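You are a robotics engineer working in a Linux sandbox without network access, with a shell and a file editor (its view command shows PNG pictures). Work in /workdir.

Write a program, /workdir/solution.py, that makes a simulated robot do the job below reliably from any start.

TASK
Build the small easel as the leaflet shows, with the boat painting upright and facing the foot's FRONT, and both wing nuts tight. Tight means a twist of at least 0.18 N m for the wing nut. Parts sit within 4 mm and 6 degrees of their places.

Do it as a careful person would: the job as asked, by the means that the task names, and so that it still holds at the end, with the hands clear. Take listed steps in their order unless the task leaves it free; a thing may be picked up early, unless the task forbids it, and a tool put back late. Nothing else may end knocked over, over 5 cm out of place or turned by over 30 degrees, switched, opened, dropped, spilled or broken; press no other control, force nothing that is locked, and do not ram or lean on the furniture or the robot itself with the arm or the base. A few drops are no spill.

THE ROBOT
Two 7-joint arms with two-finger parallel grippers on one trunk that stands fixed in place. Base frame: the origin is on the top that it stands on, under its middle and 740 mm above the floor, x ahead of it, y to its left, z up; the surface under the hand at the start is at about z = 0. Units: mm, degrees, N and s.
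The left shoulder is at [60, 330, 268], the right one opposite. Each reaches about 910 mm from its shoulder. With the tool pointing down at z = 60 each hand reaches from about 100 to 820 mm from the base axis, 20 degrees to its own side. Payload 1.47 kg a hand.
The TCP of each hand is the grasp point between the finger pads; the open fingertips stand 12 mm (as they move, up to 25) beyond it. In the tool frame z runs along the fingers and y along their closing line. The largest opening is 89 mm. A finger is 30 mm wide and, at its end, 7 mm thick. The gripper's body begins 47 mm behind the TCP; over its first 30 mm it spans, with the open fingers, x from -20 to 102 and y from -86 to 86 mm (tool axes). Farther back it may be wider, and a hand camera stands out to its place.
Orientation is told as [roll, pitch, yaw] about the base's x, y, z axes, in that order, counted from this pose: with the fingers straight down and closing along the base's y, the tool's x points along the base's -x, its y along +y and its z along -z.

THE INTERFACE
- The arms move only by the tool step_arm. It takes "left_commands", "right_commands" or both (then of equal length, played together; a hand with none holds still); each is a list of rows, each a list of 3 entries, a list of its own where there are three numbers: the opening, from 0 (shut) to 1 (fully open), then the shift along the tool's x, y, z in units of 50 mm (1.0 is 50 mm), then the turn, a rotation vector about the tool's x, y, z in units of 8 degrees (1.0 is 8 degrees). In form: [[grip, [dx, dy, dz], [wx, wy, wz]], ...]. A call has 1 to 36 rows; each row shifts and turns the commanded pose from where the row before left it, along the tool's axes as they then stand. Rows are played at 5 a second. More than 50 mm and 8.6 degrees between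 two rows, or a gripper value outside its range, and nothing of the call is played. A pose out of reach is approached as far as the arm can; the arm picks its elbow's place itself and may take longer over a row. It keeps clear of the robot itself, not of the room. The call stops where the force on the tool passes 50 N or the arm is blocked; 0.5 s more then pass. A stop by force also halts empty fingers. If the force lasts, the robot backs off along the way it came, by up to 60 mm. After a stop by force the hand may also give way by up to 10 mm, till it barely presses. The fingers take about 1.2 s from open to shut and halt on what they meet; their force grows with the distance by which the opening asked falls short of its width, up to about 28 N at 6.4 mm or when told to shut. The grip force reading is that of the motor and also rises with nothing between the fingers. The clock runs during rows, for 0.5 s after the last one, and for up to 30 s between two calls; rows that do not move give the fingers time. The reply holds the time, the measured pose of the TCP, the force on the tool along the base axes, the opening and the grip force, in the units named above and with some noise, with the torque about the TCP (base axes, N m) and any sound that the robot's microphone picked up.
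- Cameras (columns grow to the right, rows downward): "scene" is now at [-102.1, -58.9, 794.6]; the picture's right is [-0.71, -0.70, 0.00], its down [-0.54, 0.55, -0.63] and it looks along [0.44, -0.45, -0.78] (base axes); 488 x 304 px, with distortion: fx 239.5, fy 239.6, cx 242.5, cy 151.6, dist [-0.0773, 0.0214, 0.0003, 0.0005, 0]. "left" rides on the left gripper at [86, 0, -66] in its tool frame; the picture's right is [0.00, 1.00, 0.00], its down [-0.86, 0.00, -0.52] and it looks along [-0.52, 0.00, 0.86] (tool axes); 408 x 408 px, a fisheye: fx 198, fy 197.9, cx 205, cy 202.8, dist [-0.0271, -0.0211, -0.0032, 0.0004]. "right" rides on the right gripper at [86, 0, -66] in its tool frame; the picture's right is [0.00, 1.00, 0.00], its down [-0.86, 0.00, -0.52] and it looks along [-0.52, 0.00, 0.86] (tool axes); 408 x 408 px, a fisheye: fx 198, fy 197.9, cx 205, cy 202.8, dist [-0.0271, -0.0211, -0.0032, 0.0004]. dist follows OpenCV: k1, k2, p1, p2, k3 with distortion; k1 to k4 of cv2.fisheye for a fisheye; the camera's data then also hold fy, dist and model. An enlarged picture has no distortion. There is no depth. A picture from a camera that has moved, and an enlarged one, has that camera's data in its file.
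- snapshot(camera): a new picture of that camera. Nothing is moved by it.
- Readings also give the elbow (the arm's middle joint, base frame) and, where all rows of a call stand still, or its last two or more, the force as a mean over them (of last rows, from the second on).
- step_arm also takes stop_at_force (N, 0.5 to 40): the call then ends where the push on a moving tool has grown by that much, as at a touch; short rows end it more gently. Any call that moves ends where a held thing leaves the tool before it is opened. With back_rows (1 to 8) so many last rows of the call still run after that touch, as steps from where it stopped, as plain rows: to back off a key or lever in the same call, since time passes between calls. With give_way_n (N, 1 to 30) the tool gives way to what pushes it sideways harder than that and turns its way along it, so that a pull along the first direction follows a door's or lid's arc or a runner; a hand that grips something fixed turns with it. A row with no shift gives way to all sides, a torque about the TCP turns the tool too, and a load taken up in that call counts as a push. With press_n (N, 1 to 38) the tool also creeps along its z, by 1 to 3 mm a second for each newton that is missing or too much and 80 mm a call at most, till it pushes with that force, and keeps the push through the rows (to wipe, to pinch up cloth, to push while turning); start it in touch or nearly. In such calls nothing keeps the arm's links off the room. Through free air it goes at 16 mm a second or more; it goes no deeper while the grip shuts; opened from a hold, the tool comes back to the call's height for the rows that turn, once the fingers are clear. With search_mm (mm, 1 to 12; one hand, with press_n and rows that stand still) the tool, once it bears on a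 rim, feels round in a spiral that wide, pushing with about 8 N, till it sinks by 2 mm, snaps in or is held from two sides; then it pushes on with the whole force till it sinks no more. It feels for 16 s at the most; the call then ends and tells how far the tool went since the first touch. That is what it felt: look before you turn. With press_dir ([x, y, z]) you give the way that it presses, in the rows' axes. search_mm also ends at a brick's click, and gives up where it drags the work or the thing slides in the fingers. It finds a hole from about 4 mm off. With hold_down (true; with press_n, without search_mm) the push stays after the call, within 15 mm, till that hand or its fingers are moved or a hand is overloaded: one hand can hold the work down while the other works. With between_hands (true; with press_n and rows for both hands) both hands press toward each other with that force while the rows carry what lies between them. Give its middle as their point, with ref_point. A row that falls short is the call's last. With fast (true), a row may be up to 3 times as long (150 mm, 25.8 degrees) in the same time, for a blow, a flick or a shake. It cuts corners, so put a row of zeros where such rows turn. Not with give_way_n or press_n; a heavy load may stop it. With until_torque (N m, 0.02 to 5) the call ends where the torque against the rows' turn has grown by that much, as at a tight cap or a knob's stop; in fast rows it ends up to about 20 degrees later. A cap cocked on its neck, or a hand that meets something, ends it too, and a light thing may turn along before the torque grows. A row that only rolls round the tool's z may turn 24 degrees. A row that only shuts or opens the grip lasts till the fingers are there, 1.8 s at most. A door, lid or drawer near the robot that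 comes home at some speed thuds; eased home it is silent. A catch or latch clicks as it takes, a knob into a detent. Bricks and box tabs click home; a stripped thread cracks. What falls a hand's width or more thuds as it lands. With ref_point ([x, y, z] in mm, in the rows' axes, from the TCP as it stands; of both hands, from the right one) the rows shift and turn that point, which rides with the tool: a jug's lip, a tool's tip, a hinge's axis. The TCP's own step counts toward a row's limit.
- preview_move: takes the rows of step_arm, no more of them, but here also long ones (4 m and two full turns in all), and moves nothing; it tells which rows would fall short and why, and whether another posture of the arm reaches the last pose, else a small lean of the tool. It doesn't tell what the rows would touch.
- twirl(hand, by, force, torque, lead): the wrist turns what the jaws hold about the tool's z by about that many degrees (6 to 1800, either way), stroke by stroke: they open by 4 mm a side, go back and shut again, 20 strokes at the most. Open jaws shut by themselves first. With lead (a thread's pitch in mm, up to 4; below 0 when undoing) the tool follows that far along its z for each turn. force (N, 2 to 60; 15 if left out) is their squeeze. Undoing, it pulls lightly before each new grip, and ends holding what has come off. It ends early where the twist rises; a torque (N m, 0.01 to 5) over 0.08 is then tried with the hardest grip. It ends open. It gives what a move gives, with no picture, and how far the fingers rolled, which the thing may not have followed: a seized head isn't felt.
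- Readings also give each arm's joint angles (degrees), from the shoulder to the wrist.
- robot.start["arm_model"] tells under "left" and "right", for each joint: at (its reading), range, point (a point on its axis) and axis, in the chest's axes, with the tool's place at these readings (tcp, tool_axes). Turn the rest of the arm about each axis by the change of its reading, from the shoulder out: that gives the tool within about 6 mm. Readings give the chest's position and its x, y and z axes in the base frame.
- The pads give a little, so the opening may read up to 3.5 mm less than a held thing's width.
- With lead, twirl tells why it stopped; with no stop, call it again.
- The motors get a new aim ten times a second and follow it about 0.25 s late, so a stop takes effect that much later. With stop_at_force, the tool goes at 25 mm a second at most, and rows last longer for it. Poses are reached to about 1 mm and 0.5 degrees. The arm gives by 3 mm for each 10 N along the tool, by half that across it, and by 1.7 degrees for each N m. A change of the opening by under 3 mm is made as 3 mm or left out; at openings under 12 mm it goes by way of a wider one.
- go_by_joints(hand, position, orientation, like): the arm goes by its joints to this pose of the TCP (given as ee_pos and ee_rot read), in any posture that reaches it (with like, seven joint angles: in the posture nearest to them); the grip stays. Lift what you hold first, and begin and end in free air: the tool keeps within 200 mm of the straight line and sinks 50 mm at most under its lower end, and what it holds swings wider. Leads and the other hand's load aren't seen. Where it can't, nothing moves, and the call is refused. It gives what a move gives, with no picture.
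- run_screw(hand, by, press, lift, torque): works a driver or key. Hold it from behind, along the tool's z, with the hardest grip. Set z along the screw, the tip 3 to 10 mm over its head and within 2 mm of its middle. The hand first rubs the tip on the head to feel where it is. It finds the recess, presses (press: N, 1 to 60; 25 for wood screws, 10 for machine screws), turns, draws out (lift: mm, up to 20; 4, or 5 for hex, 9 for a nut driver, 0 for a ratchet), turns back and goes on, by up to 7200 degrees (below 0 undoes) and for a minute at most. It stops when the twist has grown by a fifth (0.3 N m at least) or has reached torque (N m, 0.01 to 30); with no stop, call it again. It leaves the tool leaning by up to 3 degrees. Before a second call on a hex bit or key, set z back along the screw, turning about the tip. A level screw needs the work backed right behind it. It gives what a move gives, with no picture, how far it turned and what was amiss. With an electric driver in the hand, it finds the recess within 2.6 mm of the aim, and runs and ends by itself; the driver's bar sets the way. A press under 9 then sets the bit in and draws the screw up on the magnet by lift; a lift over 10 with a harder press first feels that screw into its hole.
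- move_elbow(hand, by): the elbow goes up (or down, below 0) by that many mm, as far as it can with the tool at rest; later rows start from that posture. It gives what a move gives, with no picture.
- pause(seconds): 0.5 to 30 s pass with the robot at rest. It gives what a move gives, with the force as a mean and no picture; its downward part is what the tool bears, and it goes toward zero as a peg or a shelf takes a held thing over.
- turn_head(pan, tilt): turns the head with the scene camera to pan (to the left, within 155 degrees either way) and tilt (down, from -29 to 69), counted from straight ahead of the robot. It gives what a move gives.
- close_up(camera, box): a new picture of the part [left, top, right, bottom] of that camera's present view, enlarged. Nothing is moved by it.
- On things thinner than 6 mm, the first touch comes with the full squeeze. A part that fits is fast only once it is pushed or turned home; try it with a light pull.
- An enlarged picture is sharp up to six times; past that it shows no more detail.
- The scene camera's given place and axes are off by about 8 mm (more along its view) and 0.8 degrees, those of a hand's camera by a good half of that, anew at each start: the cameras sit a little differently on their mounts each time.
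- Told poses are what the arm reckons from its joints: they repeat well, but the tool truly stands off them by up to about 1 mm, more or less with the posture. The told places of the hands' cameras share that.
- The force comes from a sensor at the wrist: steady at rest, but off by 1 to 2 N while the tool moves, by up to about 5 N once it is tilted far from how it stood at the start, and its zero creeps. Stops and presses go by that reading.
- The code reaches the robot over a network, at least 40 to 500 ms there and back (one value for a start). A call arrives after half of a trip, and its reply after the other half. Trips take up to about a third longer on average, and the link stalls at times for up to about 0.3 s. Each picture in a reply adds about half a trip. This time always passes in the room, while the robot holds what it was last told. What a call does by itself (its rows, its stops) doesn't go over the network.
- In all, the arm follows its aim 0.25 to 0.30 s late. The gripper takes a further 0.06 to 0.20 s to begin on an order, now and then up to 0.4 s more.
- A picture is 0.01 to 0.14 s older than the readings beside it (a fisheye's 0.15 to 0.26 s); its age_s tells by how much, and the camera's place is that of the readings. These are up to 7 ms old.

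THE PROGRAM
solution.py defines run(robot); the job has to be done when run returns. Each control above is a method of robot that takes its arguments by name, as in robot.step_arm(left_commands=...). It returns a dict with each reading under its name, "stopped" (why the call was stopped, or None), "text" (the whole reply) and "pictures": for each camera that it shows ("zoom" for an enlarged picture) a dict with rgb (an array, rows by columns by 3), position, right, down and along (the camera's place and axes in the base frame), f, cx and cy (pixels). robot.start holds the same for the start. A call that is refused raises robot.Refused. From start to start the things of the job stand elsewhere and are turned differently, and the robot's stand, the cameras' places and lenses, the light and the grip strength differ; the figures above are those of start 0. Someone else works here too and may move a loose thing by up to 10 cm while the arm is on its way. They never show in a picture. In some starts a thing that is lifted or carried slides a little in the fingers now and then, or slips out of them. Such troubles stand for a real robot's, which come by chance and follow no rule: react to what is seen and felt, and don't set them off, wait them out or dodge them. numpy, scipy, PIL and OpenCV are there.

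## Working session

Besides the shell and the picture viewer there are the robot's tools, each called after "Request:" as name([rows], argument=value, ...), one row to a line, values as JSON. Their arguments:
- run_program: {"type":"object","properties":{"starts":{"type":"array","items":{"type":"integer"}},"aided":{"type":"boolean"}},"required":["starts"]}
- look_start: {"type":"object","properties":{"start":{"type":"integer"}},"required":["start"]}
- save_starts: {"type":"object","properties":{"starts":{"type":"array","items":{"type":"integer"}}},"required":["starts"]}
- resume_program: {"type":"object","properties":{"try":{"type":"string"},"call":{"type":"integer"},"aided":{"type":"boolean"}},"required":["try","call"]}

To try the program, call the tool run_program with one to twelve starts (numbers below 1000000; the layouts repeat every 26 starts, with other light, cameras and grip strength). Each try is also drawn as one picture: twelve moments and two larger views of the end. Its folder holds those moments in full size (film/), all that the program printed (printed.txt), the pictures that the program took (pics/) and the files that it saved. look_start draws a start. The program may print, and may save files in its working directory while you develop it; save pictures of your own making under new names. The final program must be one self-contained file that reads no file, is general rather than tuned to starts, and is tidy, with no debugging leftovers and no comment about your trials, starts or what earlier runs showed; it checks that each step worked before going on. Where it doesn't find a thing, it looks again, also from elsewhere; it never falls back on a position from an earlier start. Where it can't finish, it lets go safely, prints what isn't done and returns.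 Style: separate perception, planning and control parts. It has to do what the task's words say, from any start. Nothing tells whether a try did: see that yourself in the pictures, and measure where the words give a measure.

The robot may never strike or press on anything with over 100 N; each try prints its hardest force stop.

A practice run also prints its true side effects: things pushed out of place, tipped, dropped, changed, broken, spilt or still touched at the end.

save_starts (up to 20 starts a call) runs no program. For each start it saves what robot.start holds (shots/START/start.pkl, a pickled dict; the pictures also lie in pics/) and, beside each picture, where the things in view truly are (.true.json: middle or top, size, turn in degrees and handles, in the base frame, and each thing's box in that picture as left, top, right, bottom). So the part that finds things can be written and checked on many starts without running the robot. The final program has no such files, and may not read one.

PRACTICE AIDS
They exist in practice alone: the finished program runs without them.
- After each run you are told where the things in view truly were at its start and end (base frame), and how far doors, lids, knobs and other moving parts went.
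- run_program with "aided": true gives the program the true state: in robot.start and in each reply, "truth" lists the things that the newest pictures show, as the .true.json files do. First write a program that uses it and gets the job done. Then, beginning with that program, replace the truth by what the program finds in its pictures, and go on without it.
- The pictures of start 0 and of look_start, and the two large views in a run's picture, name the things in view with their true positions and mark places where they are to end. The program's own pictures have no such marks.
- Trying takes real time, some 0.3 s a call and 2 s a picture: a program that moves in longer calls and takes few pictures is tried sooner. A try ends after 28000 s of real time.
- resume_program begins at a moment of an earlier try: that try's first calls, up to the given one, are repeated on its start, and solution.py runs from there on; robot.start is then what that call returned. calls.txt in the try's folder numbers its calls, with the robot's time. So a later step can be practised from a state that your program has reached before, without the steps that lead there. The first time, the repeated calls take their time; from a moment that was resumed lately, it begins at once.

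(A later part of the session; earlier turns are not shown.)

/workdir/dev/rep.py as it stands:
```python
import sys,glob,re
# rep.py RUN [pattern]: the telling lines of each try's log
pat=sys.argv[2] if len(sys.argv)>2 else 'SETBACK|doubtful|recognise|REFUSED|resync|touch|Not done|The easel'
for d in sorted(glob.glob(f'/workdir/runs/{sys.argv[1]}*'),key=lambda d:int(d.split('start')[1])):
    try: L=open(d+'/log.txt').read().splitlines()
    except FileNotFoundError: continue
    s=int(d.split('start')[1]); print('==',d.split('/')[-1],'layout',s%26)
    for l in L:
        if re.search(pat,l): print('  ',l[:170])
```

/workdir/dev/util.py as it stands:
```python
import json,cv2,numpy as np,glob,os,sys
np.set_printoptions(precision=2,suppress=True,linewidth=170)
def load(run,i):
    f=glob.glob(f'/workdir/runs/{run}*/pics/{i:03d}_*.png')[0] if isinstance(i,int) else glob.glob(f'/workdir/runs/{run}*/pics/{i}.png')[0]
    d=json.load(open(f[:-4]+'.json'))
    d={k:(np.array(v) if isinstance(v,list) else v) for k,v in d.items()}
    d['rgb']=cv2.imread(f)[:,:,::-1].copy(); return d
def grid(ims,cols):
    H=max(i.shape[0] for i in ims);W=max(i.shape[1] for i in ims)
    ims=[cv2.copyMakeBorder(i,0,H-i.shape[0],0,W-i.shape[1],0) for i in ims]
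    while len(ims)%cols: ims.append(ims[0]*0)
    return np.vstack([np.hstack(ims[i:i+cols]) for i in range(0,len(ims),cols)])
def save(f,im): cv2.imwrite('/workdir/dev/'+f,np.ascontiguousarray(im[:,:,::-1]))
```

```bash
cd /workdir/dev; cat tplan.out2 | tail -30; ls ../runs/074_start214 ../runs/074_start214/film | head -60; python rep.py 074_start214 | cut -c1-220 | tail -120
```

```text
 0  [wing:0/3.0] back:0/1.8 upri:0/1.1 upri:0/1.8 ledg:0/0.9 pain:1/1.8 canv:0/0.5 head:0/0.2 wing:0/0.8 wing:0/0.9 dipp:1/1.4 dipp:1/2.0 43s out [-38, -23, -4] [-38, -23, -4]
 1  [wing:0/2.9] back:0/0.1 upri:0/2.0 upri:0/2.9 ledg:0/1.0 pain:1/1.9 canv:1/4.2 head:0/0.2 wing:0/0.4 wing:0/0.7 dipp:1/1.3 dipp:1/1.4 31s out [-50, -44, -8] [-50, -44, -8]
 2  back:0/0.2 upri:0/1.0 upri:0/2.0 ledg:0/1.1 pain:1/2.2 canv:0/0.1 head:0/0.2 wing:0/0.6 wing:0/0.9 dipp:1/1.3 dipp:1/1.4 117s out [-69, -50, -9] [-69, -50, -9]
 3  back:0/0.1 upri:0/0.3 upri:0/0.4 [rake90:5.9] ledg:0/4.7 pain:1/1.8 canv:0/0.2 head:0/0.1 wing:0/0.7 wing:0/0.8 dipp:1/1.3 dipp:1/2.1 695s out [-59, -50, -33] [-59, -50, -33]
 4  [ledg:2/2.7] [canv:0/0.1] [wing:0/5.6] back:1/2.7 upri:0/0.7 upri:0/1.5 ledg:0/0.9 pain:1/1.8 canv:0/0.2 head:0/0.1 wing:0/0.5 wing:0/0.8 dipp:1/1.3 dipp:2/3.0 679s out [-40, -32, -20] [-40, -39, -20]
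 5  [ledg:2/2.3] back:0/0.1 upri:0/0.3 upri:0/0.3 ledg:0/0.9 pain:1/1.4 canv:0/1.1 head:0/0.1 wing:0/0.5 wing:0/0.8 dipp:1/1.3 [foot42:1.6] dipp:1/1.3 415s out [-46, -8, 4] [-47, -46, -28]
 6  [wing:0/5.4] [wing:0/2.9] back:0/1.3 upri:1/2.3 upri:4/6.5 [ledg90:6.7] ledg:0/1.0 pain:1/1.6 canv:0/0.2 head:0/0.1 wing:0/0.3 wing:0/0.6 dipp:1/1.3 dipp:1/1.5 404s out [-76, -67, -46] [-76, -67, -46]
 7  [head:2/5.1] [wing:0/2.9] back:0/0.2 upri:0/1.5 upri:1/2.1 ledg:0/1.2 pain:1/1.6 canv:0/0.6 head:0/0.2 wing:0/0.5 wing:0/1.0 dipp:1/1.3 dipp:1/1.3 75s out [-35, -28, -27] [-35, -28, -27]
 8  [rake60:5.8] [ledg:1/1.6] back:0/0.6 upri:0/0.5 upri:0/0.5 ledg:0/1.1 pain:1/1.7 canv:0/0.2 head:0/0.2 wing:0/0.6 wing:0/0.6 dipp:1/1.3 dipp:1/1.7 132s out [-41, -20, 10] [-41, -40, -36]
 9  back:0/2.1 upri:0/0.5 upri:0/0.9 [rake60:2.5] ledg:0/1.1 pain:1/2.2 canv:0/0.2 head:0/0.1 wing:0/0.4 wing:0/0.9 dipp:1/1.3 dipp:2/3.1 103s out [-67, -32, 8] [-67, -32, -25]
10  [canv:0/0.2] back:0/0.1 upri:0/1.3 upri:0/3.4 [rake90:4.5] ledg:0/1.2 pain:1/2.0 canv:0/0.3 head:0/0.1 wing:0/0.6 wing:0/0.7 dipp:1/1.3 dipp:1/1.4 231s out [-38, -35, -31] [-38, -31, -31]
11  [rake30:2.7] [ledg:2/2.1] back:0/1.0 upri:0/1.8 upri:1/3.2 ledg:0/1.3 pain:1/1.4 canv:1/1.3 head:0/0.2 wing:0/0.3 wing:0/0.6 dipp:1/1.5 dipp:1/2.5 136s out [-61, -60, -31] [-61, -60, -58]
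12  [canv:0/0.3] [wing:0/3.4] [wing:0/5.0] back:0/0.3 upri:1/2.4 upri:0/4.1 [rake30:2.0] ledg:0/1.7 pain:1/1.4 canv:0/0.6 head:0/0.1 wing:0/0.2 wing:0/0.7 dipp:1/1.3 dipp:1/1.4 180s out [-53, -42, -17] [-53, -42, -17]
13  [rake30:3.0] back:0/0.8 upri:0/0.3 upri:0/1.5 ledg:0/1.0 pain:1/2.2 canv:0/0.2 head:0/0.2 wing:0/0.5 wing:0/0.7 dipp:1/1.4 dipp:1/1.4 57s out [-46, -31, -23] [-60, -56, -46]
14  [ledg:1/1.5] back:0/0.1 upri:0/0.3 upri:0/1.3 ledg:0/0.9 pain:1/2.0 canv:0/0.4 head:0/0.1 wing:0/0.9 wing:0/1.1 dipp:1/1.6 dipp:1/3.6 62s out [-26, -24, -22] [-27, -24, -22]
15  [rake30:3.5] [ledg:2/2.3] [wing:0/3.1] back:0/0.1 upri:0/0.9 upri:1/1.8 ledg:0/1.0 pain:1/1.9 canv:0/0.1 head:0/0.2 wing:0/0.3 wing:0/1.0 dipp:1/1.3 dipp:1/1.4 60s out [-47, -24, 7] [-47, -24, -19]
16  [wing:0/6.6] [upri:0/0.4] [upri:0/0.3] [wing:0/0.3] [rake120:6.7] [wing:0/3.1] back:0/0.2 upri:1/2.5 upri:0/3.7 ledg:0/0.9 pain:1/1.7 canv:2/3.3 head:0/2.0 wing:0/0.4 wing:0/1.0 dipp:1/1.3 dipp:1/1.4 213s out [-15, -3, 64] [-27, -15, 22]
17  [head:0/0.2] [wing:0/2.0] back:0/0.1 upri:0/0.4 upri:0/0.4 ledg:0/1.4 pain:1/1.5 canv:0/2.8 head:0/1.1 wing:0/0.4 wing:0/0.8 dipp:1/1.3 dipp:1/1.9 67s out [-27, -23, -12] [-27, -23, -12]
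18  back:0/0.1 upri:0/0.5 upri:1/1.5 [rake90:5.2] ledg:0/1.0 pain:1/1.5 canv:0/0.2 head:0/0.2 wing:0/0.2 wing:0/0.8 dipp:1/1.3 dipp:1/1.8 70s out [-91, -85, -46] [-91, -85, -46]
19  [canv:0/0.1] back:0/0.2 upri:0/1.0 upri:0/2.0 ledg:0/1.3 pain:1/1.4 canv:0/0.2 head:0/0.2 wing:0/0.4 wing:0/1.0 dipp:1/1.3 dipp:1/1.5 37s out [-54, -27, 15] [-54, -27, -21]
20  [upri:0/0.1] back:0/0.2 upri:0/2.1 upri:1/2.2 [rake90:5.6] ledg:0/0.9 pain:1/1.8 canv:0/0.2 head:0/0.2 wing:0/0.4 wing:0/0.6 dipp:1/1.3 dipp:1/1.4 105s out [-63, -37, -17] [-63, -37, -17]
21  [canv:0/0.2] back:0/1.6 upri:1/1.9 upri:1/3.1 [rake60:3.9] ledg:0/1.5 pain:1/1.7 canv:0/0.5 head:0/0.2 wing:0/0.5 wing:0/0.7 dipp:1/1.3 dipp:1/1.4 89s out [-30, -22, -9] [-47, -30, -18]
22  [ledg:4/5.4] back:0/1.2 upri:1/1.7 upri:1/3.1 ledg:0/1.3 pain:1/1.2 canv:0/0.5 head:0/1.7 wing:0/0.4 wing:0/0.8 dipp:1/1.3 dipp:1/1.3 54s out [-33, -31, -8] [-33, -31, -8]
23  back:0/0.3 upri:0/2.1 upri:1/3.1 [rake60:3.5] ledg:0/1.5 pain:1/2.0 canv:0/0.1 head:0/0.2 wing:0/0.3 wing:0/0.4 dipp:1/1.3 dipp:1/1.4 85s out [-32, -20, -13] [-32, -23, -14]
24  [ledg:2/6.2] [canv:0/0.2] back:0/0.2 upri:0/1.5 upri:1/2.8 ledg:0/0.9 pain:1/1.3 canv:0/0.5 head:0/0.2 wing:0/0.6 wing:0/1.0 dipp:1/1.3 dipp:1/1.4 81s out [-27, -26, -8] [-60, -27, -8]
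25  [canv:1/2.3] back:0/0.2 upri:1/2.6 upri:0/3.2 ledg:0/2.7 pain:1/2.0 canv:0/1.5 head:0/2.2 wing:0/0.7 wing:0/1.0 dipp:1/1.3 dipp:1/1.6 54s out [-56, -33, -17] [-56, -35, -17]
../runs/074_start214:
calls.txt
ck.pkl
film
film.png
k0278_fallen.pkl
k0299_inspect.pkl
k0642_fallen.pkl
k0661_inspect.pkl
k0737_fallen.pkl
k0755_inspect.pkl
k0829_fallen.pkl
k0846_inspect.pkl
k1094_inspect.pkl
k1194_inspect.pkl
log.txt
n001_sight.jpg
n001_sight.pkl
n002_sight.jpg
n002_sight.pkl
n003_hold.jpg
n003_hold.pkl
n004_sight.jpg
n004_sight.pkl
n005_sight.jpg
n005_sight.pkl
n006_sight.jpg
n006_sight.pkl
n007_hold.jpg
n007_hold.pkl
n008_sight.jpg
n008_sight.pkl
n009_sight.jpg
n009_sight.pkl
n010_sight.jpg
n010_sight.pkl
n011_socket.jpg
n011_socket.pkl
n012_SLID.jpg
n012_SLID.pkl
n013_SLID.jpg
n013_SLID.pkl
n014_SLID.jpg
n014_SLID.pkl
n015_SLID.jpg
n015_SLID.pkl
n016_sight.jpg
n016_sight.pkl
n017_sight.jpg
n017_sight.pkl
n018_sight.jpg
n018_sight.pkl
n019_sight.jpg
n019_sight.pkl
n020_sight.jpg
n020_sight.pkl
n021_sight.jpg
n021_sight.pkl
n022_sight.jpg
n022_sight.pkl
== 074_start214 layout 6
   [242] SETBACK the arm was stopped on its way: stopped (right hand): the held thing left the tool; the commanded pose is now the measured one stopped (right hand): the hel
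   doubtful dipper cup 0.81
   [610] SETBACK the wing nut is not between the fingers stopped in row 4 (right hand): the held thing left the tool; the commanded pose is now the measured one [375.   49.9
   [705] SETBACK the wing nut is not between the fingers None [382.1  21.2  31.3] 25.1
   [796] SETBACK the wing nut is not between the fingers None [378.7  20.   31.3] 25.1
   The easel is built, and both wing nuts are tight.
```

View /workdir/runs/074_start214/film.png

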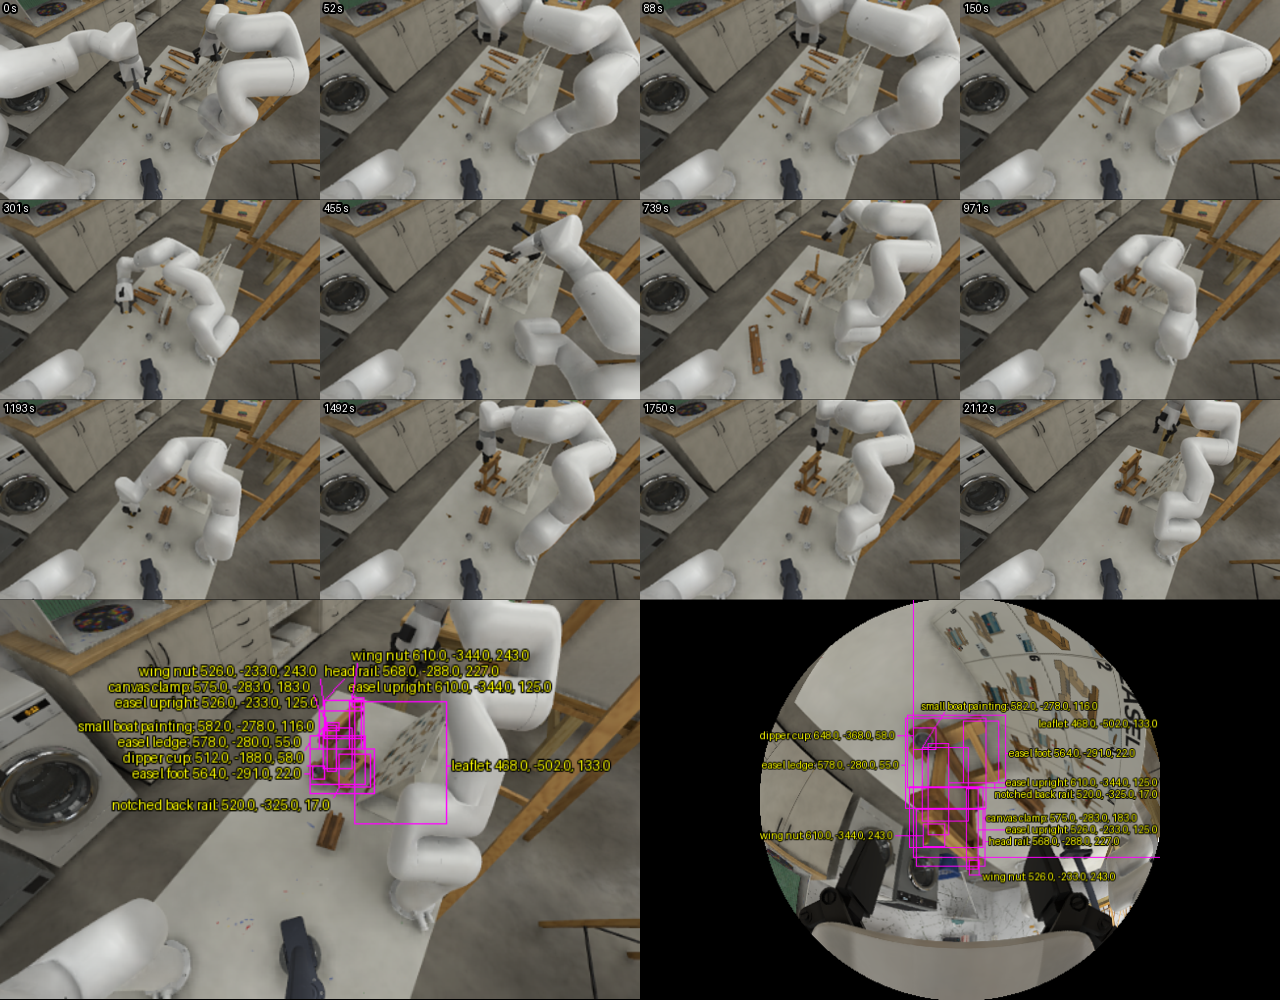

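```bash
cd /workdir/dev; grep -n "plan\|down\|SLID\|confirm\|hold" ../runs/074_start214/log.txt | cut -c1-250 | sed -n '1,200p' | grep -n -A14 "plan painting\|plan canvas" | head -70; cat lib.py | head -80
```

```text
29:104:[468] plan painting 1.0 1.63 38 [ 25. -27.   0. 149.   9.  63.  53.] [ 4. 20.  0. 93.  9. 73. 53.]
30-110:[498] SLID#48 painting sup 0.92 n 78 [ 0.28 -0.91  6.28 -0.17  0.21 -0.13]
31-111:[503] down [-0.06 -0.93 -1.29  0.07  0.11 -0.17] [-0.9 -0.2  3.6] [ 0.01  0.1  -0.02]
32-113:[506] hold#49 painting sup 0.99 n 72 [-0.31 -0.03 -0.11  0.04  0.19 -0.06]
33-115:[511] confirm True 0.89
34:116:[511] plan canvas clamp 0.0 0.24 68 [ 31.  17.   0. 122.   0.  42. -14.] [ 5.  7.  0. 97.  0. 75. 57.]
35-123:[539] SLID#55 canvas clamp sup 1.00 n 92 [-0.62 -0.74  1.14  0.02  0.34 -0.09]
36-124:[544] down [-0.21 -0.49 -1.28  0.18  0.24  0.07] [ 0.4 -1.4  3.8] [ 0.06  0.01 -0.01]
37-126:[547] hold#56 canvas clamp sup 0.85 n 67 [-0.34 -0.01  0.01 -0.02  0.07 -0.01]
38-128:[552] confirm True 0.96
39-129:[552] plan head rail 0.0 0.15 46 [ 40.  18.   0. 120.  -0.  42.  11.] [ 5.  6.  0. 99.  0. 75. 57.]
40-136:[582] hold#62 head rail sup 1.00 n 73 [-0.51 -0.77  0.07 -0.01 -0.04 -0.28]
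41-137:[586] down [-0.69 -0.58 -0.75 -0.39 -0.04 -0.19] [ 0.1 -0.8  5.5] [ 0.09  0.08 -0.01]
42-139:[589] hold#63 head rail sup 0.97 n 66 [ 0.24 -0.    0.11 -0.   -0.05  0.02]
43-141:[594] confirm True 0.88
44-142:[594] plan wing nut 0.0 0.23 26 [ 50.  15.   0. 122.   0.  43. -29.] [ -1.  15.   0.  86.   0.  79. -90.]
45-175:[683] SLID#69 wing nut sup 1.00 n 182 [-0.64 -0.41  0.79 -0.03  1.08  0.12]
46-211:[774] hold#75 wing nut sup 1.00 n 180 [ 0.22 -0.52  0.22  0.06  0.15 -0.03]
47-234:[846] plan wing nut 0.0 0.72 26 [ 58.   8.   0. 132.   0.  40.  -2.] [ 12.  -1.   0. 106.   0.  75. -96.]
48-240:[874] SLID#82 wing nut sup 0.97 n 42 [-0.24 -0.37  0.08  0.    0.26 -0.02]
import glob as _g
for _f in sorted(_g.glob('/workdir/dev/src/*.py')): exec(compile(open(_f).read(),_f,'exec'))
exec(open('/workdir/dev/aid.py').read())
print=builtins.print; out=lambda *a,**k:builtins.print(*a,**k)
from util import *
import pickle,time
from layouts import truth
def dump(run,n):
    d=pickle.load(open(_g.glob(f'/workdir/runs/{run}*/n{n:03d}_*.pkl')[0],'rb')); d['kind']=KINDS[d['kind']]
    d['views']=[View(p,m,[(hand_shape(round(d['opening'])),T)]) for p,m,T in d['views']]; return d
def start(s): return pickle.load(open(f'/workdir/shots/{s}/start.pkl','rb'))
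def worst(pl,tools,bulk,without):
    b=bulk.at(tools); out=[]
    for t in pl.scene:
        if t in without: continue
        g=b.gaps(t.kind.shape.boxes.at(t.pose,t.doubt)); out.append((round(g.min(),1),t.kind.name,int(g.argmin()%len(bulk.radii))))
    for o,n in((pl.trunk,'trunk'),(TABLE,'table')): g=b.gaps(o); out.append((round(g.min(),1),n,int(g.argmin()%len(bulk.radii))))
    return [(float(a),b,c) for a,b,c in sorted(out)[:2]]
def planner(scene,s=0):
    ch=Chain(start(s),'right'); pl=Planner(ch,trunk_boxes(ch,Chain(start(s),'left')),scene); pl.extend_ground(); return pl
def setup(s):
    scene=Scene(things_of(truth(s)))
    for t in scene: t.doubt=5 if t.kind is LEAFLET else 1
    return scene,planner(scene,s)
def whypick(pl,th,grasps,n=8):
    ob=pl.obstacles([th]); k=0
    for g in sorted(grasps,key=lambda g:g.cost):
        tool=th.pose@g.tool
        if tool[2,2]>-.4: continue
        p=pl.picking(tool,ob,g.width); Q,ok=pl.chain.postures(tool)
        print('  pick %.1f'%g.cost,g.tool[:3,3].round(),'lean %.0f'%np.degrees(np.arcsin(tool[2,0])),p and round(p[2],1),worst(pl,line(raised(tool,55),tool),hand_boxes(g.width+6),[th]),Q[0,0].round(),ok[0,0],pl.arm_room(Q[0,:1],ob).round())
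        k+=1
        if k>=n: break
def upto(s,n):
    scene,pl=setup(s); foot=scene.foot
    for kind in LEAFLET_STEPS[:n]:
        th=max(scene.loose(kind),key=lambda t:t.pose[2,2]); th.place=scene.free_places(kind)[0]; th.pose=foot.pose@th.place
    return scene,pl
def topview(scene,extra=(),k=.45,title=''):
    im=np.full((int(950*k),int(1300*k),3),255,np.uint8); P=lambda p:np.c_[(330-p[:,1])*k,(900-p[:,0])*k].astype(np.int32)
    for r in(300,500,700): cv2.circle(im,tuple(P(np.array([[60,-330]]))[0].tolist()),int(r*k),(220,220,220))
    for t in scene:
        for s in t.kind.shape.solids: cv2.polylines(im,[cv2.convexHull(P(apply(t.pose,s)))],True,(0,0,0),1,cv2.LINE_AA)
    for b,c in extra:
        for F,h in zip(b.frames,b.halves): cv2.polylines(im,[cv2.convexHull(P(apply(F,box_corners(np.c_[-h,h]))))],True,c,1,cv2.LINE_AA)
    cv2.putText(im,title,(5,20),0,.6,(0,0,0)); return im
def ck(run,call=1e9):
    f=open(_g.glob(f'/workdir/runs/{run}*/ck.pkl')[0],'rb'); best=None
    while f.peek(1):
        c,d=pickle.load(f)
        if c<=call: best=d
    scene=Scene(Thing(KINDS[k],T,dd,None if p is None else KINDS[k].places[p]) for k,T,dd,p in best['things'])
    return scene,planner(scene),best
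def surveys(): return sorted(_g.glob('/workdir/runs/04[12]_*/survey.pkl'),key=lambda f:int(f.split('start')[1].split('/')[0])%26)
def survey(f,calibrated=False):
    d=pickle.load(open(f,'rb')); m=d['mount'] if calibrated else None
    V=lambda l:[View(p,m,[(hand_shape(89),T)]) for p,T in l]
    d['start']=int(f.split('start')[1].split('/')[0])
    d['inner']=V(d['inner'][-4:]); d['outer']=V(d['outer']); d['close']=[(KINDS[k],T,V(l)) for k,T,l in d['close']]
    d['things']=[Thing(KINDS[k],T) for k,T in d['things']]
    return d
def kept(run,call=None):
    fs=sorted(_g.glob(f'/workdir/runs/{run}*/k*_inspect.pkl')); f=fs[-1] if call is None else [f for f in fs if int(os.path.basename(f)[1:5])<=call][-1]
    d=pickle.load(open(f,'rb')); scene,pl,c=ck(run,d['call'])
    return scene,[View(p,m,[(hand_shape(round(d['opening'])),T)]) for p,m,T in d['views']]
```

```bash
cd /workdir/dev; cat src/e_search.py | sed -n 150,322p
```

```text
        score = 0
        for height in np.unique(marks.points[:, 2]):
            level = marks.points[:, 2] == height
            kernel = np.zeros(2 * half + 1, np.float32)
            np.add.at(kernel, tuple((cells[level] + half).T), marks.weights[level])
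            layer = self.layer(marks.cue, height + lift)
            score = score + cv2.filter2D(layer, -1, kernel, borderType=cv2.BORDER_CONSTANT)
        return score

    def guesses(self, kind, least, turns=None, lifts=(0,)):
        """Where a thing of this kind may lie, the likeliest first."""
        size = np.ptp(kind.shape.corners, axis=0).max()
        outline, inland = self.table
        plausible = outline if size > 150 else outline * (0.4 + 0.6 * inland)
        found = []
        for rest in range(len(kind.rests) if kind is NUT else 1):
            yaws = np.arange(0, 360 / kind.likeness(rest), np.clip(900 / size, 4, 30)) if turns is None else turns
            scores = np.max([[self.matches(pattern(kind, rest), yaw, lift) for yaw in yaws] for lift in lifts], 0)
            best = scores.max(0) * plausible
            for i, j in np.argwhere((best > least) & (best == cv2.dilate(best, disc(5)))):
                found.append(Guess(kind, rest, *self.grid[i, j, :2], yaws[scores[:, i, j].argmax()], best[i, j]))
        return sorted(found, key=lambda guess: -guess.score)


def measure(thing, views, scene, spread, yaw_spread=None):
    """Fit a thing that stands on something level; `spread` is how far off it may be."""
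    size = np.linalg.norm(np.ptp(thing.kind.shape.corners, axis=0))
    shapes = [thing.kind.shape] + [LOADED_HOLDER] * (thing.kind is HOLDER and not scene.of_kind(PAINTING))
    rise = 0.6 * spread if thing.doubt >= ROUGH else 0.5
    spreads = [spread, spread, rise, 0.15, 0.15, yaw_spread or 100 * spread / size]
    fits = [fit_shape(shape, thing.pose, views, spreads, pose(thing.middle), scene.around(thing)) for shape in shapes]
    return max(fits, key=lambda fit: fit.support)


def locate(thing, views, scene, spread):
    """Measure a thing, and try the poses too that would fit nearly as well.

    A loose wing nut may have rolled into another rest, and a long part may have been pushed along.
    """
    kind, fit = thing.kind, measure(thing, views, scene, spread)
    middle = apply(fit.pose, kind.shape.middle)
    if kind is NUT and thing.place is None and fit.support < 0.85:
        pivot, spreads = pose(middle), [3, 3, 0.5, 0.15, 0.15, 12]
        guesses = [NUT.resting(*middle[:2], bearing(side * fit.pose[:3, 0]), rest)
                   for rest in range(len(NUT.rests)) for side in (1, -1)]
    elif kind is PAINTING or kind.ends and thing.place is None and fit.support < 0.96:
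        axes = np.roll(fit.pose[:3, :3], -np.ptp(kind.shape.corners, axis=0).argmax(), 1)
        pivot, spreads = pose(middle, axes), [14, 1.5, 1.5, 0.5, 1, 1]
        guesses = [pose(axes[:, 0] * way) @ fit.pose for way in (0, -30, 30, -60, 60)]
    else:
        return fit
    best = max((fit_shape(kind.shape, guess, views, spreads, pivot, scene.around(thing)) for guess in guesses),
               key=lambda fit: fit.support)
    better = best.support > fit.support + 0.04 and best.points > 0.7 * fit.points
    return best if better and max(apart(best.pose, fit.pose)) > 3 else fit


def picture_faces_front(T, views, scene):
    """Whether the painting's blue side is the one that this pose takes for its front; None if neither is in sight."""
    blues = []
    for side in (-1, 1):
        points = apply(T, list(itertools.product(range(-60, 61, 15), [side * 8.5], range(30, 101, 10))))
        blue = [0.0]
        for view in views:
            pixels = view.project(points)
            seen = view.within(pixels) & (unit(view.camera[:3, 3] - points) @ T[:3, 1] * side > 0.2)
            seen[seen] = view.clear(points[seen], [pair for pair in scene.around() if pair[0] is not PAINTING.shape])
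            if seen.sum() > 20:
                blue.append(np.mean(tones(view.sample(pixels[seen]))[:, 1] < -0.25))
        blues.append(max(blue))
    return bool(blues[0] > blues[1]) if abs(blues[0] - blues[1]) > 0.3 else None


def seen_in_place(part, views, scene, least):
    """The pose in which the views show a part in its place on the easel, or None if they do not."""
    kind, seat = part.kind, scene.foot.pose @ part.place
    guesses, spread, slack = [seat], [1.5, 1.5, 1.5, 0.7, 0.7, 1], 0
    if kind is PAINTING:
        guesses = [seat @ shift(x=x) for x in (0, -8, 8, -16, 16)]
    if kind is NUT:
        guesses = [shift(z=-THREAD / 2) @ seat @ turn(Z, yaw) for yaw in range(0, 180, 30)]
        spread, slack = [1.5, 1.5, 2.5, 0.3, 0.3, 15], THREAD / 2
    fits = [fit_shape(kind.shape, guess, views, spread, others=scene.around(part)) for guess in guesses]
    fit = max(fits, key=lambda fit: fit.support * fit.merit * fit.points)
    off = np.abs(apply(fit.pose, kind.shape.middle) - apply(guesses[0], kind.shape.middle)) - slack * Z
    backward = kind is PAINTING and picture_faces_front(fit.pose, views, scene) is False
    if kind is CLAMP:
        right, wrong = (evidence(kind.shape, T, views, scene.around(part)) for T in kind.either_way(fit.pose))
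        backward = wrong > 1.7 * right > 0
    print('final', kind.name, len(views), round(fit.support, 2), fit.points, pose_twist(inverse(seat) @ fit.pose).round(1), backward)  # DEV
    return fit.pose if fit.support > least and off.max() < 4 and not backward else None


def leaflet_near(thing, views):
    """The leaflet's pose, measured anew round this one; None if the views do not bear it out."""
    x, y, yaw = *thing.pose[:2, 3], bearing(thing.pose[:3, 0])
    table = TableMap(views, box(x - 300, x + 300, y - 300, y + 300, 0, 0))
    found = table.guesses(LEAFLET, 0.42, yaw + np.arange(-6, 7))
    return found[0].thing().pose if found else None


def recognise(rivals, views, scene):
    """Of the guesses for one spot, the thing that close views from above bear out best; or None."""
    best, highest = None, 0
    if rivals[0].kind is NUT:
        rivals = [replace(rivals[0], rest=rest) for rest in range(len(NUT.rests))]
    for guess in rivals:
        for turned in range(0, 360, 45 if guess.kind is NUT else 180):
            thing = guess.thing(turned)
            fit = measure(thing, views, scene, 8, 18 if guess.kind is NUT else None)
            merit = fit.merit + 0.5 * guess.score - 0.08 * (guess.rest > 0)
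            merit += 0.25 * np.log1p(fit.points) * (guess.kind in WOODEN)
            if fit.support > guess.kind.least_support and merit > highest:
                best, highest = replace(thing, pose=fit.pose), merit
    print('   recognise', [(g.kind.name, g.rest, round(float(g.score), 2)) for g in rivals][:3], '-> none') if best is None else None  # DEV
    return best


def draped(thing, scene):
    """The pose in which a thing would come to lie if it sank straight down onto the table and the low things there."""
    offsets = apply(thing.pose, thing.kind.shape.edges[::3, :3]) - thing.middle
    columns = (offsets + thing.middle) * [1, 1, 0] + np.arange(1, 60, 2)[:, None, None] * Z
    covered = np.zeros(columns.size // 3, bool)
    for other in scene:
        if other.middle[2] < 60 and np.linalg.norm(other.middle - thing.middle) < 280:
            back = inverse(other.pose)
            covered |= other.kind.shape.hides(apply(back, columns.reshape(-1, 3)), apply(back, thing.middle + 1e5 * Z))
    heights = 2 * covered.reshape(len(columns), -1).sum(0) - offsets[:, 2]
    plane = np.c_[np.ones(len(offsets)), offsets[:, :2]]
    z, a, b = linprog([1, 0, 0], -plane, -heights, bounds=[(0, None), (-1, 1), (-1, 1)]).x
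    return shift(*thing.middle[:2], z) @ turn(np.degrees(np.arctan([b, -a, 0]))) @ pose(-thing.middle) @ thing.pose


def fallen_poses(guess, scene):
    """The poses to try for a thing that may have fallen: each rest and turn, on the table and on what lies there."""
    kind = guess.kind
    step, offsets = (45, [0]) if kind in (NUT, CUP) else (180, [0, -15, 15, -30, 30])
    for rest, offset in itertools.product(range(len(kind.rests)), offsets):
        for turned in range(0, 360 // kind.likeness(rest), step):
            thing = replace(guess, rest=rest).thing(turned)
            thing.pose = pose(apply(turn(Z, guess.yaw), offset * X)) @ thing.pose
            on_others = draped(thing, scene)
            if np.abs(apply(on_others - thing.pose, kind.shape.corners)).max() > 4:
                yield on_others
            if abs(offset) < 20:
                yield thing.pose


def recognise_fallen(rivals, views, scene):
    """The same for a thing that may lie any way up or askew, from views of several sides."""
    others = sum((thing.kind.shape.boxes.at(thing.pose) for thing in scene), Boxes.of([]))
    best, highest = None, 0.35
    for kind, guess in {guess.kind: guess for guess in reversed(rivals)}.items():
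        def fitted(T):
            spread = [5, 5, 2, 6, 6, 18] if kind in (NUT, CUP) else [8, 5, 3, 8, 2, 3]
            pivot = pose(apply(T, kind.shape.middle)) @ turn(Z, guess.yaw)
            return fit_shape(kind.shape, T, views, spread, pivot, scene.around())

        def is_borne(T):
            lowest = kind.lowest(kind.level(T))
            return -3 < lowest < 3 or (lowest > 0 and kind.shape.boxes.at(T).gaps(others).min() < 3)

        fits = sorted(map(fitted, fallen_poses(guess, scene)), key=lambda fit: -fit.merit)
        fits = fits[:3] + [fit for fit in fits[3:] if is_borne(fit.pose)][:4]
        for fit in fits + [fitted(fit.pose) for fit in fits]:
            merit = fit.merit + 0.03 * (abs(kind.level(fit.pose)[2, :3] @ kind.rests[0][2, :3] - 1) < 1e-6)
            print('      ', kind.name, 'sup %.2f merit %.3f low %.1f' % (fit.support, fit.merit, kind.lowest(fit.pose)), apply(fit.pose, kind.shape.middle).round(), fit.pose[2, :3].round(2)) if fit.support > 0.6 and is_borne(fit.pose) else None  # DEV
            if fit.support > 0.6 and merit > highest and is_borne(fit.pose):
                found = kind.level(max(filter(is_borne, kind.either_way(fit.pose)),
                                       key=lambda T: evidence(kind.shape, T, views, scene.around())))
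                lowest = kind.lowest(found)
                best, highest = Thing(kind, shift(z=-lowest * (lowest < 3)) @ found, 1.5), merit
    return best
```

```bash
cd /workdir/dev; grep -n "final canvas\|final painting\|SETBACK\|plan \|confirm" ../runs/074_start214/log.txt | cut -c1-200 | tail -48; sed -n '/plan dipper/,$p' ../runs/074_start214/log.txt | cut -c1-200 | head -70
```

```text
18:[168] plan back rail 0.0 1.27 30 [ 24.  18.   0. 120.   0.  43. -29.] [  1.  11.   0. 129.  -0.  39.  52.]
36:[226] confirm True 0.5
37:[226] plan upright 1 2.25 42 [ -14.   40.    0.   94.   73.   31. -105.] [-11.   5.   0. 131.  73.  34.  71.]
42:[242] SETBACK the arm was stopped on its way: stopped (right hand): the held thing left the tool; the commanded pose is now the measured one stopped (right hand): the held thing left the tool; the 
67:[348] plan upright 1 5.82 42 [ -6.  26.   0. 115.  81.  16. -87.] [-11.   4.   0. 131.  73.  34.  71.]
78:[386] confirm True 0.31
79:[386] plan upright 4 6.54 42 [ -14.   26.    0.  114.   58.   36. -106.] [  5. -20.   0. 151.  93.  27.  66.]
90:[426] confirm True 0.81
91:[426] plan ledge 0.0 0.98 76 [ 72.  19.   0. 120.   0.  42.  72.] [ 4. 10.  0. 95.  0. 75. 56.]
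103:[468] confirm True 0.37
104:[468] plan painting 1.0 1.63 38 [ 25. -27.   0. 149.   9.  63.  53.] [ 4. 20.  0. 93.  9. 73. 53.]
115:[511] confirm True 0.89
116:[511] plan canvas clamp 0.0 0.24 68 [ 31.  17.   0. 122.   0.  42. -14.] [ 5.  7.  0. 97.  0. 75. 57.]
128:[552] confirm True 0.96
129:[552] plan head rail 0.0 0.15 46 [ 40.  18.   0. 120.  -0.  42.  11.] [ 5.  6.  0. 99.  0. 75. 57.]
141:[594] confirm True 0.88
142:[594] plan wing nut 0.0 0.23 26 [ 50.  15.   0. 122.   0.  43. -29.] [ -1.  15.   0.  86.   0.  79. -90.]
147:[610] SETBACK the wing nut is not between the fingers stopped in row 4 (right hand): the held thing left the tool; the commanded pose is now the measured one [375.   49.9  81.2] 0.0
164:final canvas clamp 6 0.89 1069 [ 0.3  0.9  0.  -0.1  0.   0.3] False
168:final painting 6 0.96 533 [ 0.3 -0.3  0.  -0.1 -0.   0.2] False
183:[705] SETBACK the wing nut is not between the fingers None [382.1  21.2  31.3] 25.1
200:final canvas clamp 6 0.89 1040 [ 0.4  0.7  0.2 -0.1  0.   0.4] False
204:final painting 6 0.94 580 [ 0.9 -0.5  0.5 -0.1 -0.   0.5] False
219:[796] SETBACK the wing nut is not between the fingers None [378.7  20.   31.3] 25.1
228:final canvas clamp 6 0.92 1063 [ 0.5  0.7  0.4 -0.1 -0.   0.4] False
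232:final painting 6 0.92 447 [ 0.1 -0.4  0.  -0.1  0.   0.1] False
234:[846] plan wing nut 0.0 0.72 26 [ 58.   8.   0. 132.   0.  40.  -2.] [ 12.  -1.   0. 106.   0.  75. -96.]
269:[957] confirm True 0.98
270:[957] plan wing nut 0.0 0.81 26 [ 50.  14.   0. 123.   0.  42.   4.] [ -1.  14.   0.  87.   0.  79. -89.]
309:[1075] confirm False 0.0
311:final canvas clamp 6 0.92 1050 [-0.3  0.5  0.4 -0.  -0.  -0.1] False
315:final painting 6 0.89 517 [-1.9 -0.2  0.2 -0.2 -0.1 -0.8] False
319:[1094] plan dipper cup 1.0 1.4 59 [ 67.   9.   0. 128.  -5.  73.  -7.] [ 30.  21.   0. 109. -27.  70. -44.]
330:[1132] confirm True 0.66
331:[1132] plan dipper cup 1.0 1.81 59 [ 68.  -9.   0. 149.   3.  70.   4.] [-15.  43.   0.  73.  25.  81.  50.]
342:[1175] confirm True 0.61
344:final canvas clamp 6 0.82 920 [-0.1 -0.2  3.6  0.1  1.7  0. ] False
348:final painting 6 0.92 448 [ 0.2 -0.2 -0.   0.2  0.1  0.5] False
[1094] plan dipper cup 1.0 1.4 59 [ 67.   9.   0. 128.  -5.  73.  -7.] [ 30.  21.   0. 109. -27.  70. -44.]
[1102] sight#91 dipper cup sup 0.88 n 256 [ 0.7   0.66  0.02 -0.01  0.01 -0.71]
[1108] sight#92 dipper cup sup 0.95 n 150 [-0.22 -0.41 -0.03 -0.04  0.02 -1.31]
[1110] closed 36.9 [ 0.3 -1.5  1.3] [ 0.56 -0.67 -0.24 -0.82  0.15 -0.84]
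[1120] socket#93 ledge sup 0.99 n 339 [ 0.34  0.27  0.83  0.05 -0.   -0.03]
    [(0.95, 0.711, [-0.1, 0.1, -0.3]), (0.95, 0.721, [-0.2, 0.2, -0.5]), (0.95, 0.727, [-0.5, 0.3, -0.5])]
[1122] hold#94 dipper cup sup 0.95 n 150 [-0.09  0.01  0.14  0.14 -0.26  0.  ]
[1126] down [-0.36 -0.11 -0.04  0.15 -0.08 -0.2 ] [-0.1 -1.2  1.7] [ 0.22  0.03 -0.01]
    [(0.77, 0.702, [0.1, -0.0, 0.1]), (0.77, 0.704, [0.2, -0.1, 0.1]), (0.75, 0.715, [0.5, -0.2, 0.2])]
[1127] hold#95 dipper cup sup 0.77 n 127 [ 0.12  0.04 -0.04  0.08  0.06  0.  ]
[1132] sight#96 dipper cup sup 0.82 n 211 [ 0.66  0.02 -0.   -0.01  0.01 -0.15]
[1132] confirm True 0.66
[1132] plan dipper cup 1.0 1.81 59 [ 68.  -9.   0. 149.   3.  70.   4.] [-15.  43.   0.  73.  25.  81.  50.]
[1138] sight#97 dipper cup sup 0.84 n 253 [-0.17 -0.98  0.18 -0.02  0.01  1.14]
[1144] sight#98 dipper cup sup 0.95 n 150 [ 0.02 -0.6  -0.02 -0.02  0.02  1.89]
[1146] closed 34.4 [ 0.  -1.   1.4] [ 0.54  0.21 -0.47  1.05  0.26  1.84]
[1162] socket#99 ledge sup 0.98 n 356 [-0.52 -0.27 -0.67  0.09  0.01  0.03]
    [(0.9, 0.677, [-1.1, -0.7, 0.3]), (0.89, 0.676, [-1.0, -0.7, 0.6]), (0.94, 0.741, [-2.8, -0.2, 0.3])]
[1164] hold#100 dipper cup sup 0.90 n 123 [-1.07 -0.53 -0.7  -0.13  0.32  0.02]
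[1169] down [-0.52  0.65  0.7  -0.    0.15 -0.05] [ 0.8 -0.7  1.1] [0.07 0.06 0.03]
    [(0.72, 0.73, [-0.3, -0.1, 0.1]), (0.71, 0.737, [-0.3, -0.1, 0.2]), (0.73, 0.742, [-0.8, 0.0, 0.1])]
[1170] hold#101 dipper cup sup 0.72 n 107 [-0.33 -0.06 -0.1  -0.07  0.1   0.  ]
[1175] sight#102 dipper cup sup 0.95 n 209 [-0.03  0.61 -0.01 -0.   -0.    0.08]
[1175] confirm True 0.61
final head rail 6 0.94 892 [ 0.1 -0.4  0.5 -0.  -0.   0.8] False
final canvas clamp 6 0.82 920 [-0.1 -0.2  3.6  0.1  1.7  0. ] False
final back rail 6 0.81 546 [-0.5 -0.2  0.  -0.1 -0.1  0.3] False
final ledge 6 0.91 1396 [ 0.2  0.6  0.6 -0.2  0.1  0.3] False
final upright 6 0.85 528 [-0.4 -0.4  0.6 -0.1  0.  -0.1] False
final painting 6 0.92 448 [ 0.2 -0.2 -0.   0.2  0.1  0.5] False
final wing nut 6 0.85 899 [ -0.6   0.   -4.9  -0.   -0.  131.3] False
final dipper cup 6 0.78 374 [ 1.3 -0.4 -0.4  0.1  0.1 -0. ] False
final dipper cup 6 0.78 401 [ 0.5 -0.3  0.2 -0.   0.1 -0. ] False
final upright 6 0.78 373 [ 0.3 -0.3  0.2  0.1  0.1 -0.3] False
final wing nut 6 0.88 943 [  0.2  -0.5  -5.    0.   -0.  111.1] False
The easel is built, and both wing nuts are tight.
```

```bash
cd /workdir/dev; sed -n '1094,1196p' ../runs/074_start214/calls.txt | cut -c1-220; cat aid.py | head -120
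```

```text
1094 1961.6 s close_up
1095 1970.4 s go_by_joints
1096 1972.0 s go_by_joints
1097 1973.6 s go_by_joints
1098 1975.2 s go_by_joints
1099 1976.7 s step_arm
1100 1978.0 s pause
1101 1978.2 s snapshot
1102 1978.6 s close_up
1103 1980.3 s step_arm
1104 1981.7 s step_arm
1105 1982.9 s pause
1106 1985.0 s step_arm
1107 1986.2 s pause
1108 1986.5 s close_up
1109 1988.3 s step_arm
1110 1989.6 s pause
1111 1991.2 s step_arm
1112 1993.9 s go_by_joints
1113 1995.8 s step_arm
1114 1996.8 s step_arm
1115 1998.1 s pause
1116 1998.4 s close_up
1117 1999.9 s step_arm
1118 2001.2 s pause
1119 2001.5 s close_up
1120 2003.0 s step_arm
1121 2004.4 s pause
1122 2004.7 s close_up
1123 2006.1 s step_arm
1124 2007.4 s pause
1125 2009.4 s step_arm
1126 2010.7 s pause
1127 2011.0 s close_up
1128 2012.6 s step_arm
1129 2014.9 s step_arm
1130 2016.2 s pause
1131 2016.4 s snapshot
1132 2016.8 s close_up
1133 2023.2 s go_by_joints
1134 2024.7 s go_by_joints
1135 2027.1 s step_arm
1136 2028.4 s pause
1137 2028.7 s snapshot
1138 2029.1 s close_up
1139 2030.5 s step_arm
1140 2032.0 s step_arm
1141 2033.3 s pause
1142 2035.3 s step_arm
1143 2036.5 s pause
1144 2036.8 s close_up
1145 2038.9 s step_arm
1146 2040.2 s pause
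1147 2041.8 s step_arm
1148 2046.4 s go_by_joints
1149 2047.9 s go_by_joints
1150 2049.4 s go_by_joints
1151 2051.7 s go_by_joints
1152 2054.1 s go_by_joints
1153 2055.6 s go_by_joints
1154 2057.0 s go_by_joints
1155 2058.0 s step_arm
1156 2059.9 s step_arm
1157 2061.2 s pause
1158 2061.4 s close_up
1159 2063.0 s step_arm
1160 2064.3 s pause
1161 2064.6 s close_up
1162 2066.2 s step_arm
1163 2067.6 s pause
1164 2067.8 s close_up
1165 2069.1 s step_arm
1166 2070.3 s step_arm
1167 2071.6 s pause
1168 2073.6 s step_arm
1169 2075.0 s pause
1170 2075.2 s close_up
1171 2076.9 s step_arm
1172 2084.9 s step_arm
1173 2086.2 s pause
1174 2086.4 s snapshot
1175 2086.8 s close_up
1176 2088.9 s step_arm
1177 2090.1 s step_arm
1178 2092.1 s go_by_joints
1179 2094.1 s go_by_joints
1180 2095.4 s pause
1181 2095.7 s snapshot
1182 2096.1 s close_up
1183 2097.8 s go_by_joints
1184 2099.4 s go_by_joints
1185 2101.0 s go_by_joints
1186 2102.3 s pause
1187 2102.6 s snapshot
1188 2103.0 s close_up
1189 2105.4 s go_by_joints
1190 2107.6 s go_by_joints
1191 2109.7 s go_by_joints
1192 2111.0 s pause
1193 2111.3 s snapshot
1194 2111.7 s close_up

NAMES={'canvas clamp':CLAMP,'canvas holder':HOLDER,'dipper cup':CUP,'easel foot':FOOT,'easel ledge':LEDGE,'easel upright':UPRIGHT,'head rail':HEAD_RAIL,'leaflet':LEAFLET,'notched back rail':RAIL,'small boat painting':PAINTING,'wing nut':NUT}
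def things_of(tr):
    out=[]
    for t in tr:
        k=NAMES.get(t['name'])
        if k is None: continue
        x,y,z=t['centre']
        if k is LEAFLET: out.append(Thing(k,shift(x,y)@turn(Z,t['yaw']),5)); continue
        T=k.resting(x,y,t['yaw']+90*(k is UPRIGHT),1 if (k is NUT and t['tilt']>45) else 0)
        if k is PAINTING: T=raised(T,8)
        out.append(Thing(k,T,1.5))
    return out
np.set_printoptions(precision=2,suppress=True,linewidth=170)
_n=[0]
import builtins
def out(*a,**k):
    k.pop('flush',None)
    with open('log.txt','a') as f: builtins.print(*a,file=f,**k)
def print(*a,**k):
    out(*a,**k)
    if str(a[0] if a else '').startswith(('Setback','Not done','The easel')): builtins.print(f'[{_calls[0]}]',*a,**k)
def draw(view,items,k=1.5,others=()):
    im=cv2.resize(view.rgb,None,fx=k,fy=k,interpolation=cv2.INTER_CUBIC)
    for sh,T in items:
        sc=EdgeScan(view,sh,T,T,2,others)
        if sc.count:
            for p,o in zip(sc.pixels,sc.outline): cv2.circle(im,tuple(np.round((p*k+(k-1)/2)*8).astype(int)),7,(0,255,0) if o else (0,128,255),-1,cv2.LINE_AA,3)
    return im
KINDS=[FOOT,RAIL,UPRIGHT,LEDGE,PAINTING,CLAMP,HEAD_RAIL,NUT,CUP,HOLDER,LEAFLET]
DUMP=True; RESUME=None; _B=[None]; _calls=[0]
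class Spy:
    def __init__(s,r): s._r=r; s.start=r.start; s.Refused=r.Refused
    def __getattr__(s,k):
        f=getattr(s._r,k)
        def g(**a):
            try: return f(**a)
            finally: _calls[0]+=1
        return g
def checkpoint():
    import pickle
    b=_B[0]
    if b is None: return
    d=dict(things=[(KINDS.index(t.kind),t.pose,t.doubt,None if t.place is None else [i for i,P in enumerate(t.kind.places) if P is t.place][0]) for t in b.scene],
      mount=b.arm.mount,grip=b.arm.grip,held=None if b.held is None else b.scene.index(b.held),hold=None if b.hold is None else vars(b.hold),
      extra={k:v for k,v in vars(b).items() if isinstance(v,(np.ndarray,float,int))},table=b.planner.ground,gains=b.arm.gains,lens={k:v for k,v in b.arm.lens.picture.items() if k!='rgb'})
    with open('ck.pkl','ab') as f: pickle.dump((_calls[0],d),f)
def restore(robot,d):
    robot.start['pictures']={'right':dict(d['lens'],rgb=np.zeros((408,408,3),np.uint8)),'left':dict(d['lens'],rgb=np.zeros((408,408,3),np.uint8))}
    b=Builder(robot); _B[0]=b
    b.scene+=[Thing(KINDS[k],T,dd,None if p is None else KINDS[k].places[p]) for k,T,dd,p in d['things']]
    b.arm.gains=d.get('gains',np.ones(3)); b.arm.mount,b.arm.grip=d['mount'],d['grip']; vars(b).update(d['extra'])
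    if d['table'] is not None: b.planner.ground=d['table']
    if d['held'] is not None: b.held,b.hold=b.scene[d['held']],Grasp(**d['hold'])
    return b
def note(tag,*a):
    checkpoint(); out(f'[{_calls[0]}]',end=' ')
    if len(a)>1 and isinstance(a[1],Fit):
        th,fit,views=a[:3]; P=a[3] if len(a)>3 else pose(th.middle); sh=a[4] if len(a)>4 else th.kind.shape
        _n[0]+=1
        out(f'{tag}#{_n[0]}',th.kind.name,'sup %.2f n %d'%(fit.support,fit.points),pose_twist(inverse(P)@fit.pose@inverse(th.pose)@P),flush=True)
        if tag in('hold','SLID') and DUMP:
            for t in _B[0].arm.readings.get('truth',[]):
                if NAMES.get(t['name']) is th.kind and np.linalg.norm(t['centre']-th.middle)<20: print('    truth-fit',(t['centre']-apply(fit.pose,th.kind.shape.middle))@P[:3,:3])
        if DUMP:
            import pickle; pickle.dump(dict(kind=KINDS.index(th.kind),guess=th.pose,fit=fit.pose,pivot=P,views=[(v.picture,v.mount,v.blockers[0][1] if v.blockers else None) for v in views],opening=_B[0].arm.opening),open(f'n{_n[0]:03d}_{tag}.pkl','wb'))
        ims=[draw(v,[(sh,fit.pose)]) for v in views[:4]]
        if ims: cv2.imwrite(f'n{_n[0]:03d}_{tag}.jpg',np.hstack(ims)[:,:,::-1])
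    else: out(tag,*[round(float(x),2) if isinstance(x,(float,np.floating)) else x for x in a],flush=True)
def aided_setup(robot):
    """both arms up, left parked, things from the truth"""
    robot=Spy(robot)
    if RESUME:
        import pickle,base64; _calls[0],d=pickle.loads(base64.b64decode(RESUME)); return restore(robot,d)
    b=_B[0]=Builder(robot); L=Arm(robot,'left'); tr={}
    def add(r):
        for t in r.get('truth',[]): tr[(t['name'],round(t['centre'][0]/10),round(t['centre'][1]/10))]=t
    add(robot.start)
    L.glide(raised(L.tool,50)); L.swing(PARKED)
    b.arm.readings=L.readings; b.arm.glide(raised(b.arm.tool,50))
    b.arm.swing(b.arm.chain.postures(pose((400,-250,380),TOOL_DOWN)@turn(Z,180))[0][0,0])
    add(robot.snapshot(camera='right')); add(robot.snapshot(camera='scene')); add(robot.snapshot(camera='left'))
    b.scene+=things_of(tr.values()); b.planner.extend_ground(); print(len(b.scene),'things')
    return b
def keep(tag,views,more=None):
    import pickle; checkpoint()
    pickle.dump(dict(more=more,truth=_B[0].arm.readings.get('truth'),call=_calls[0],views=[(v.picture,v.mount,v.blockers[0][1] if v.blockers else None) for v in views],opening=_B[0].arm.opening),open(f'k{_calls[0]:04d}_{tag}.pkl','wb'))

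DROP=[]; _rng=[None]
def drop_test(b,tr):
    """emulate a slip: DROP holds (kind name, farthest way, tilt)"""
    hit=[d for d in DROP if d[0]==tr.thing.kind.name]
    if not hit: return
    DROP.remove(hit[0]); _,far,tilt=hit[0]; arm=b.arm
    if _rng[0] is None: _rng[0]=np.random.default_rng(int(arm.lens.rgb.sum()))
    r=_rng[0]
    dep,postures,arr=b.planner.way(arm.posture,tr.entry,b.bulk,b.planner.obstacles([b.held]),True)
    q=[arm.chain.solve(dep,arm.posture)[0][0],*postures]
    tools=np.vstack([line(arm.aim,dep,3)]+[arm.chain.forward(np.linspace(a,c,60))[0] for a,c in zip(q,q[1:])])
    s=np.r_[0,np.cumsum([max(apart(a,c)[0],2.5*apart(a,c)[1]) for a,c in zip(tools,tools[1:])])]
    at=r.uniform(far/4,far); pick=lambda a,c:[tools[min(np.searchsorted(s,x),len(s)-1)] for x in np.arange(a,c,14)]
    if arm.follow(pick(0,at)): raise Setback('harness blocked')
    lean=turn(X,r.choice([-1,1])*tilt)
    if tilt: arm.glide(raised(arm.aim,20)@lean)
    note('DROP',tr.thing.kind.name,apply(arm.tool@inverse(b.hold.tool),tr.thing.kind.shape.middle).round())
    arm.grip=min(1,(arm.opening+14)/WIDEST)
    arm.follow([raised(T,20*bool(tilt))@lean for T in pick(at,at+55)]); arm.rest(); arm.jaws(0)
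    r=arm.robot.snapshot(camera='right')
    print('   truth',[(t['centre'],t['yaw'],t['tilt']) for t in r.get('truth',[]) if NAMES.get(t['name']) is tr.thing.kind])
    b.check_hold()
```

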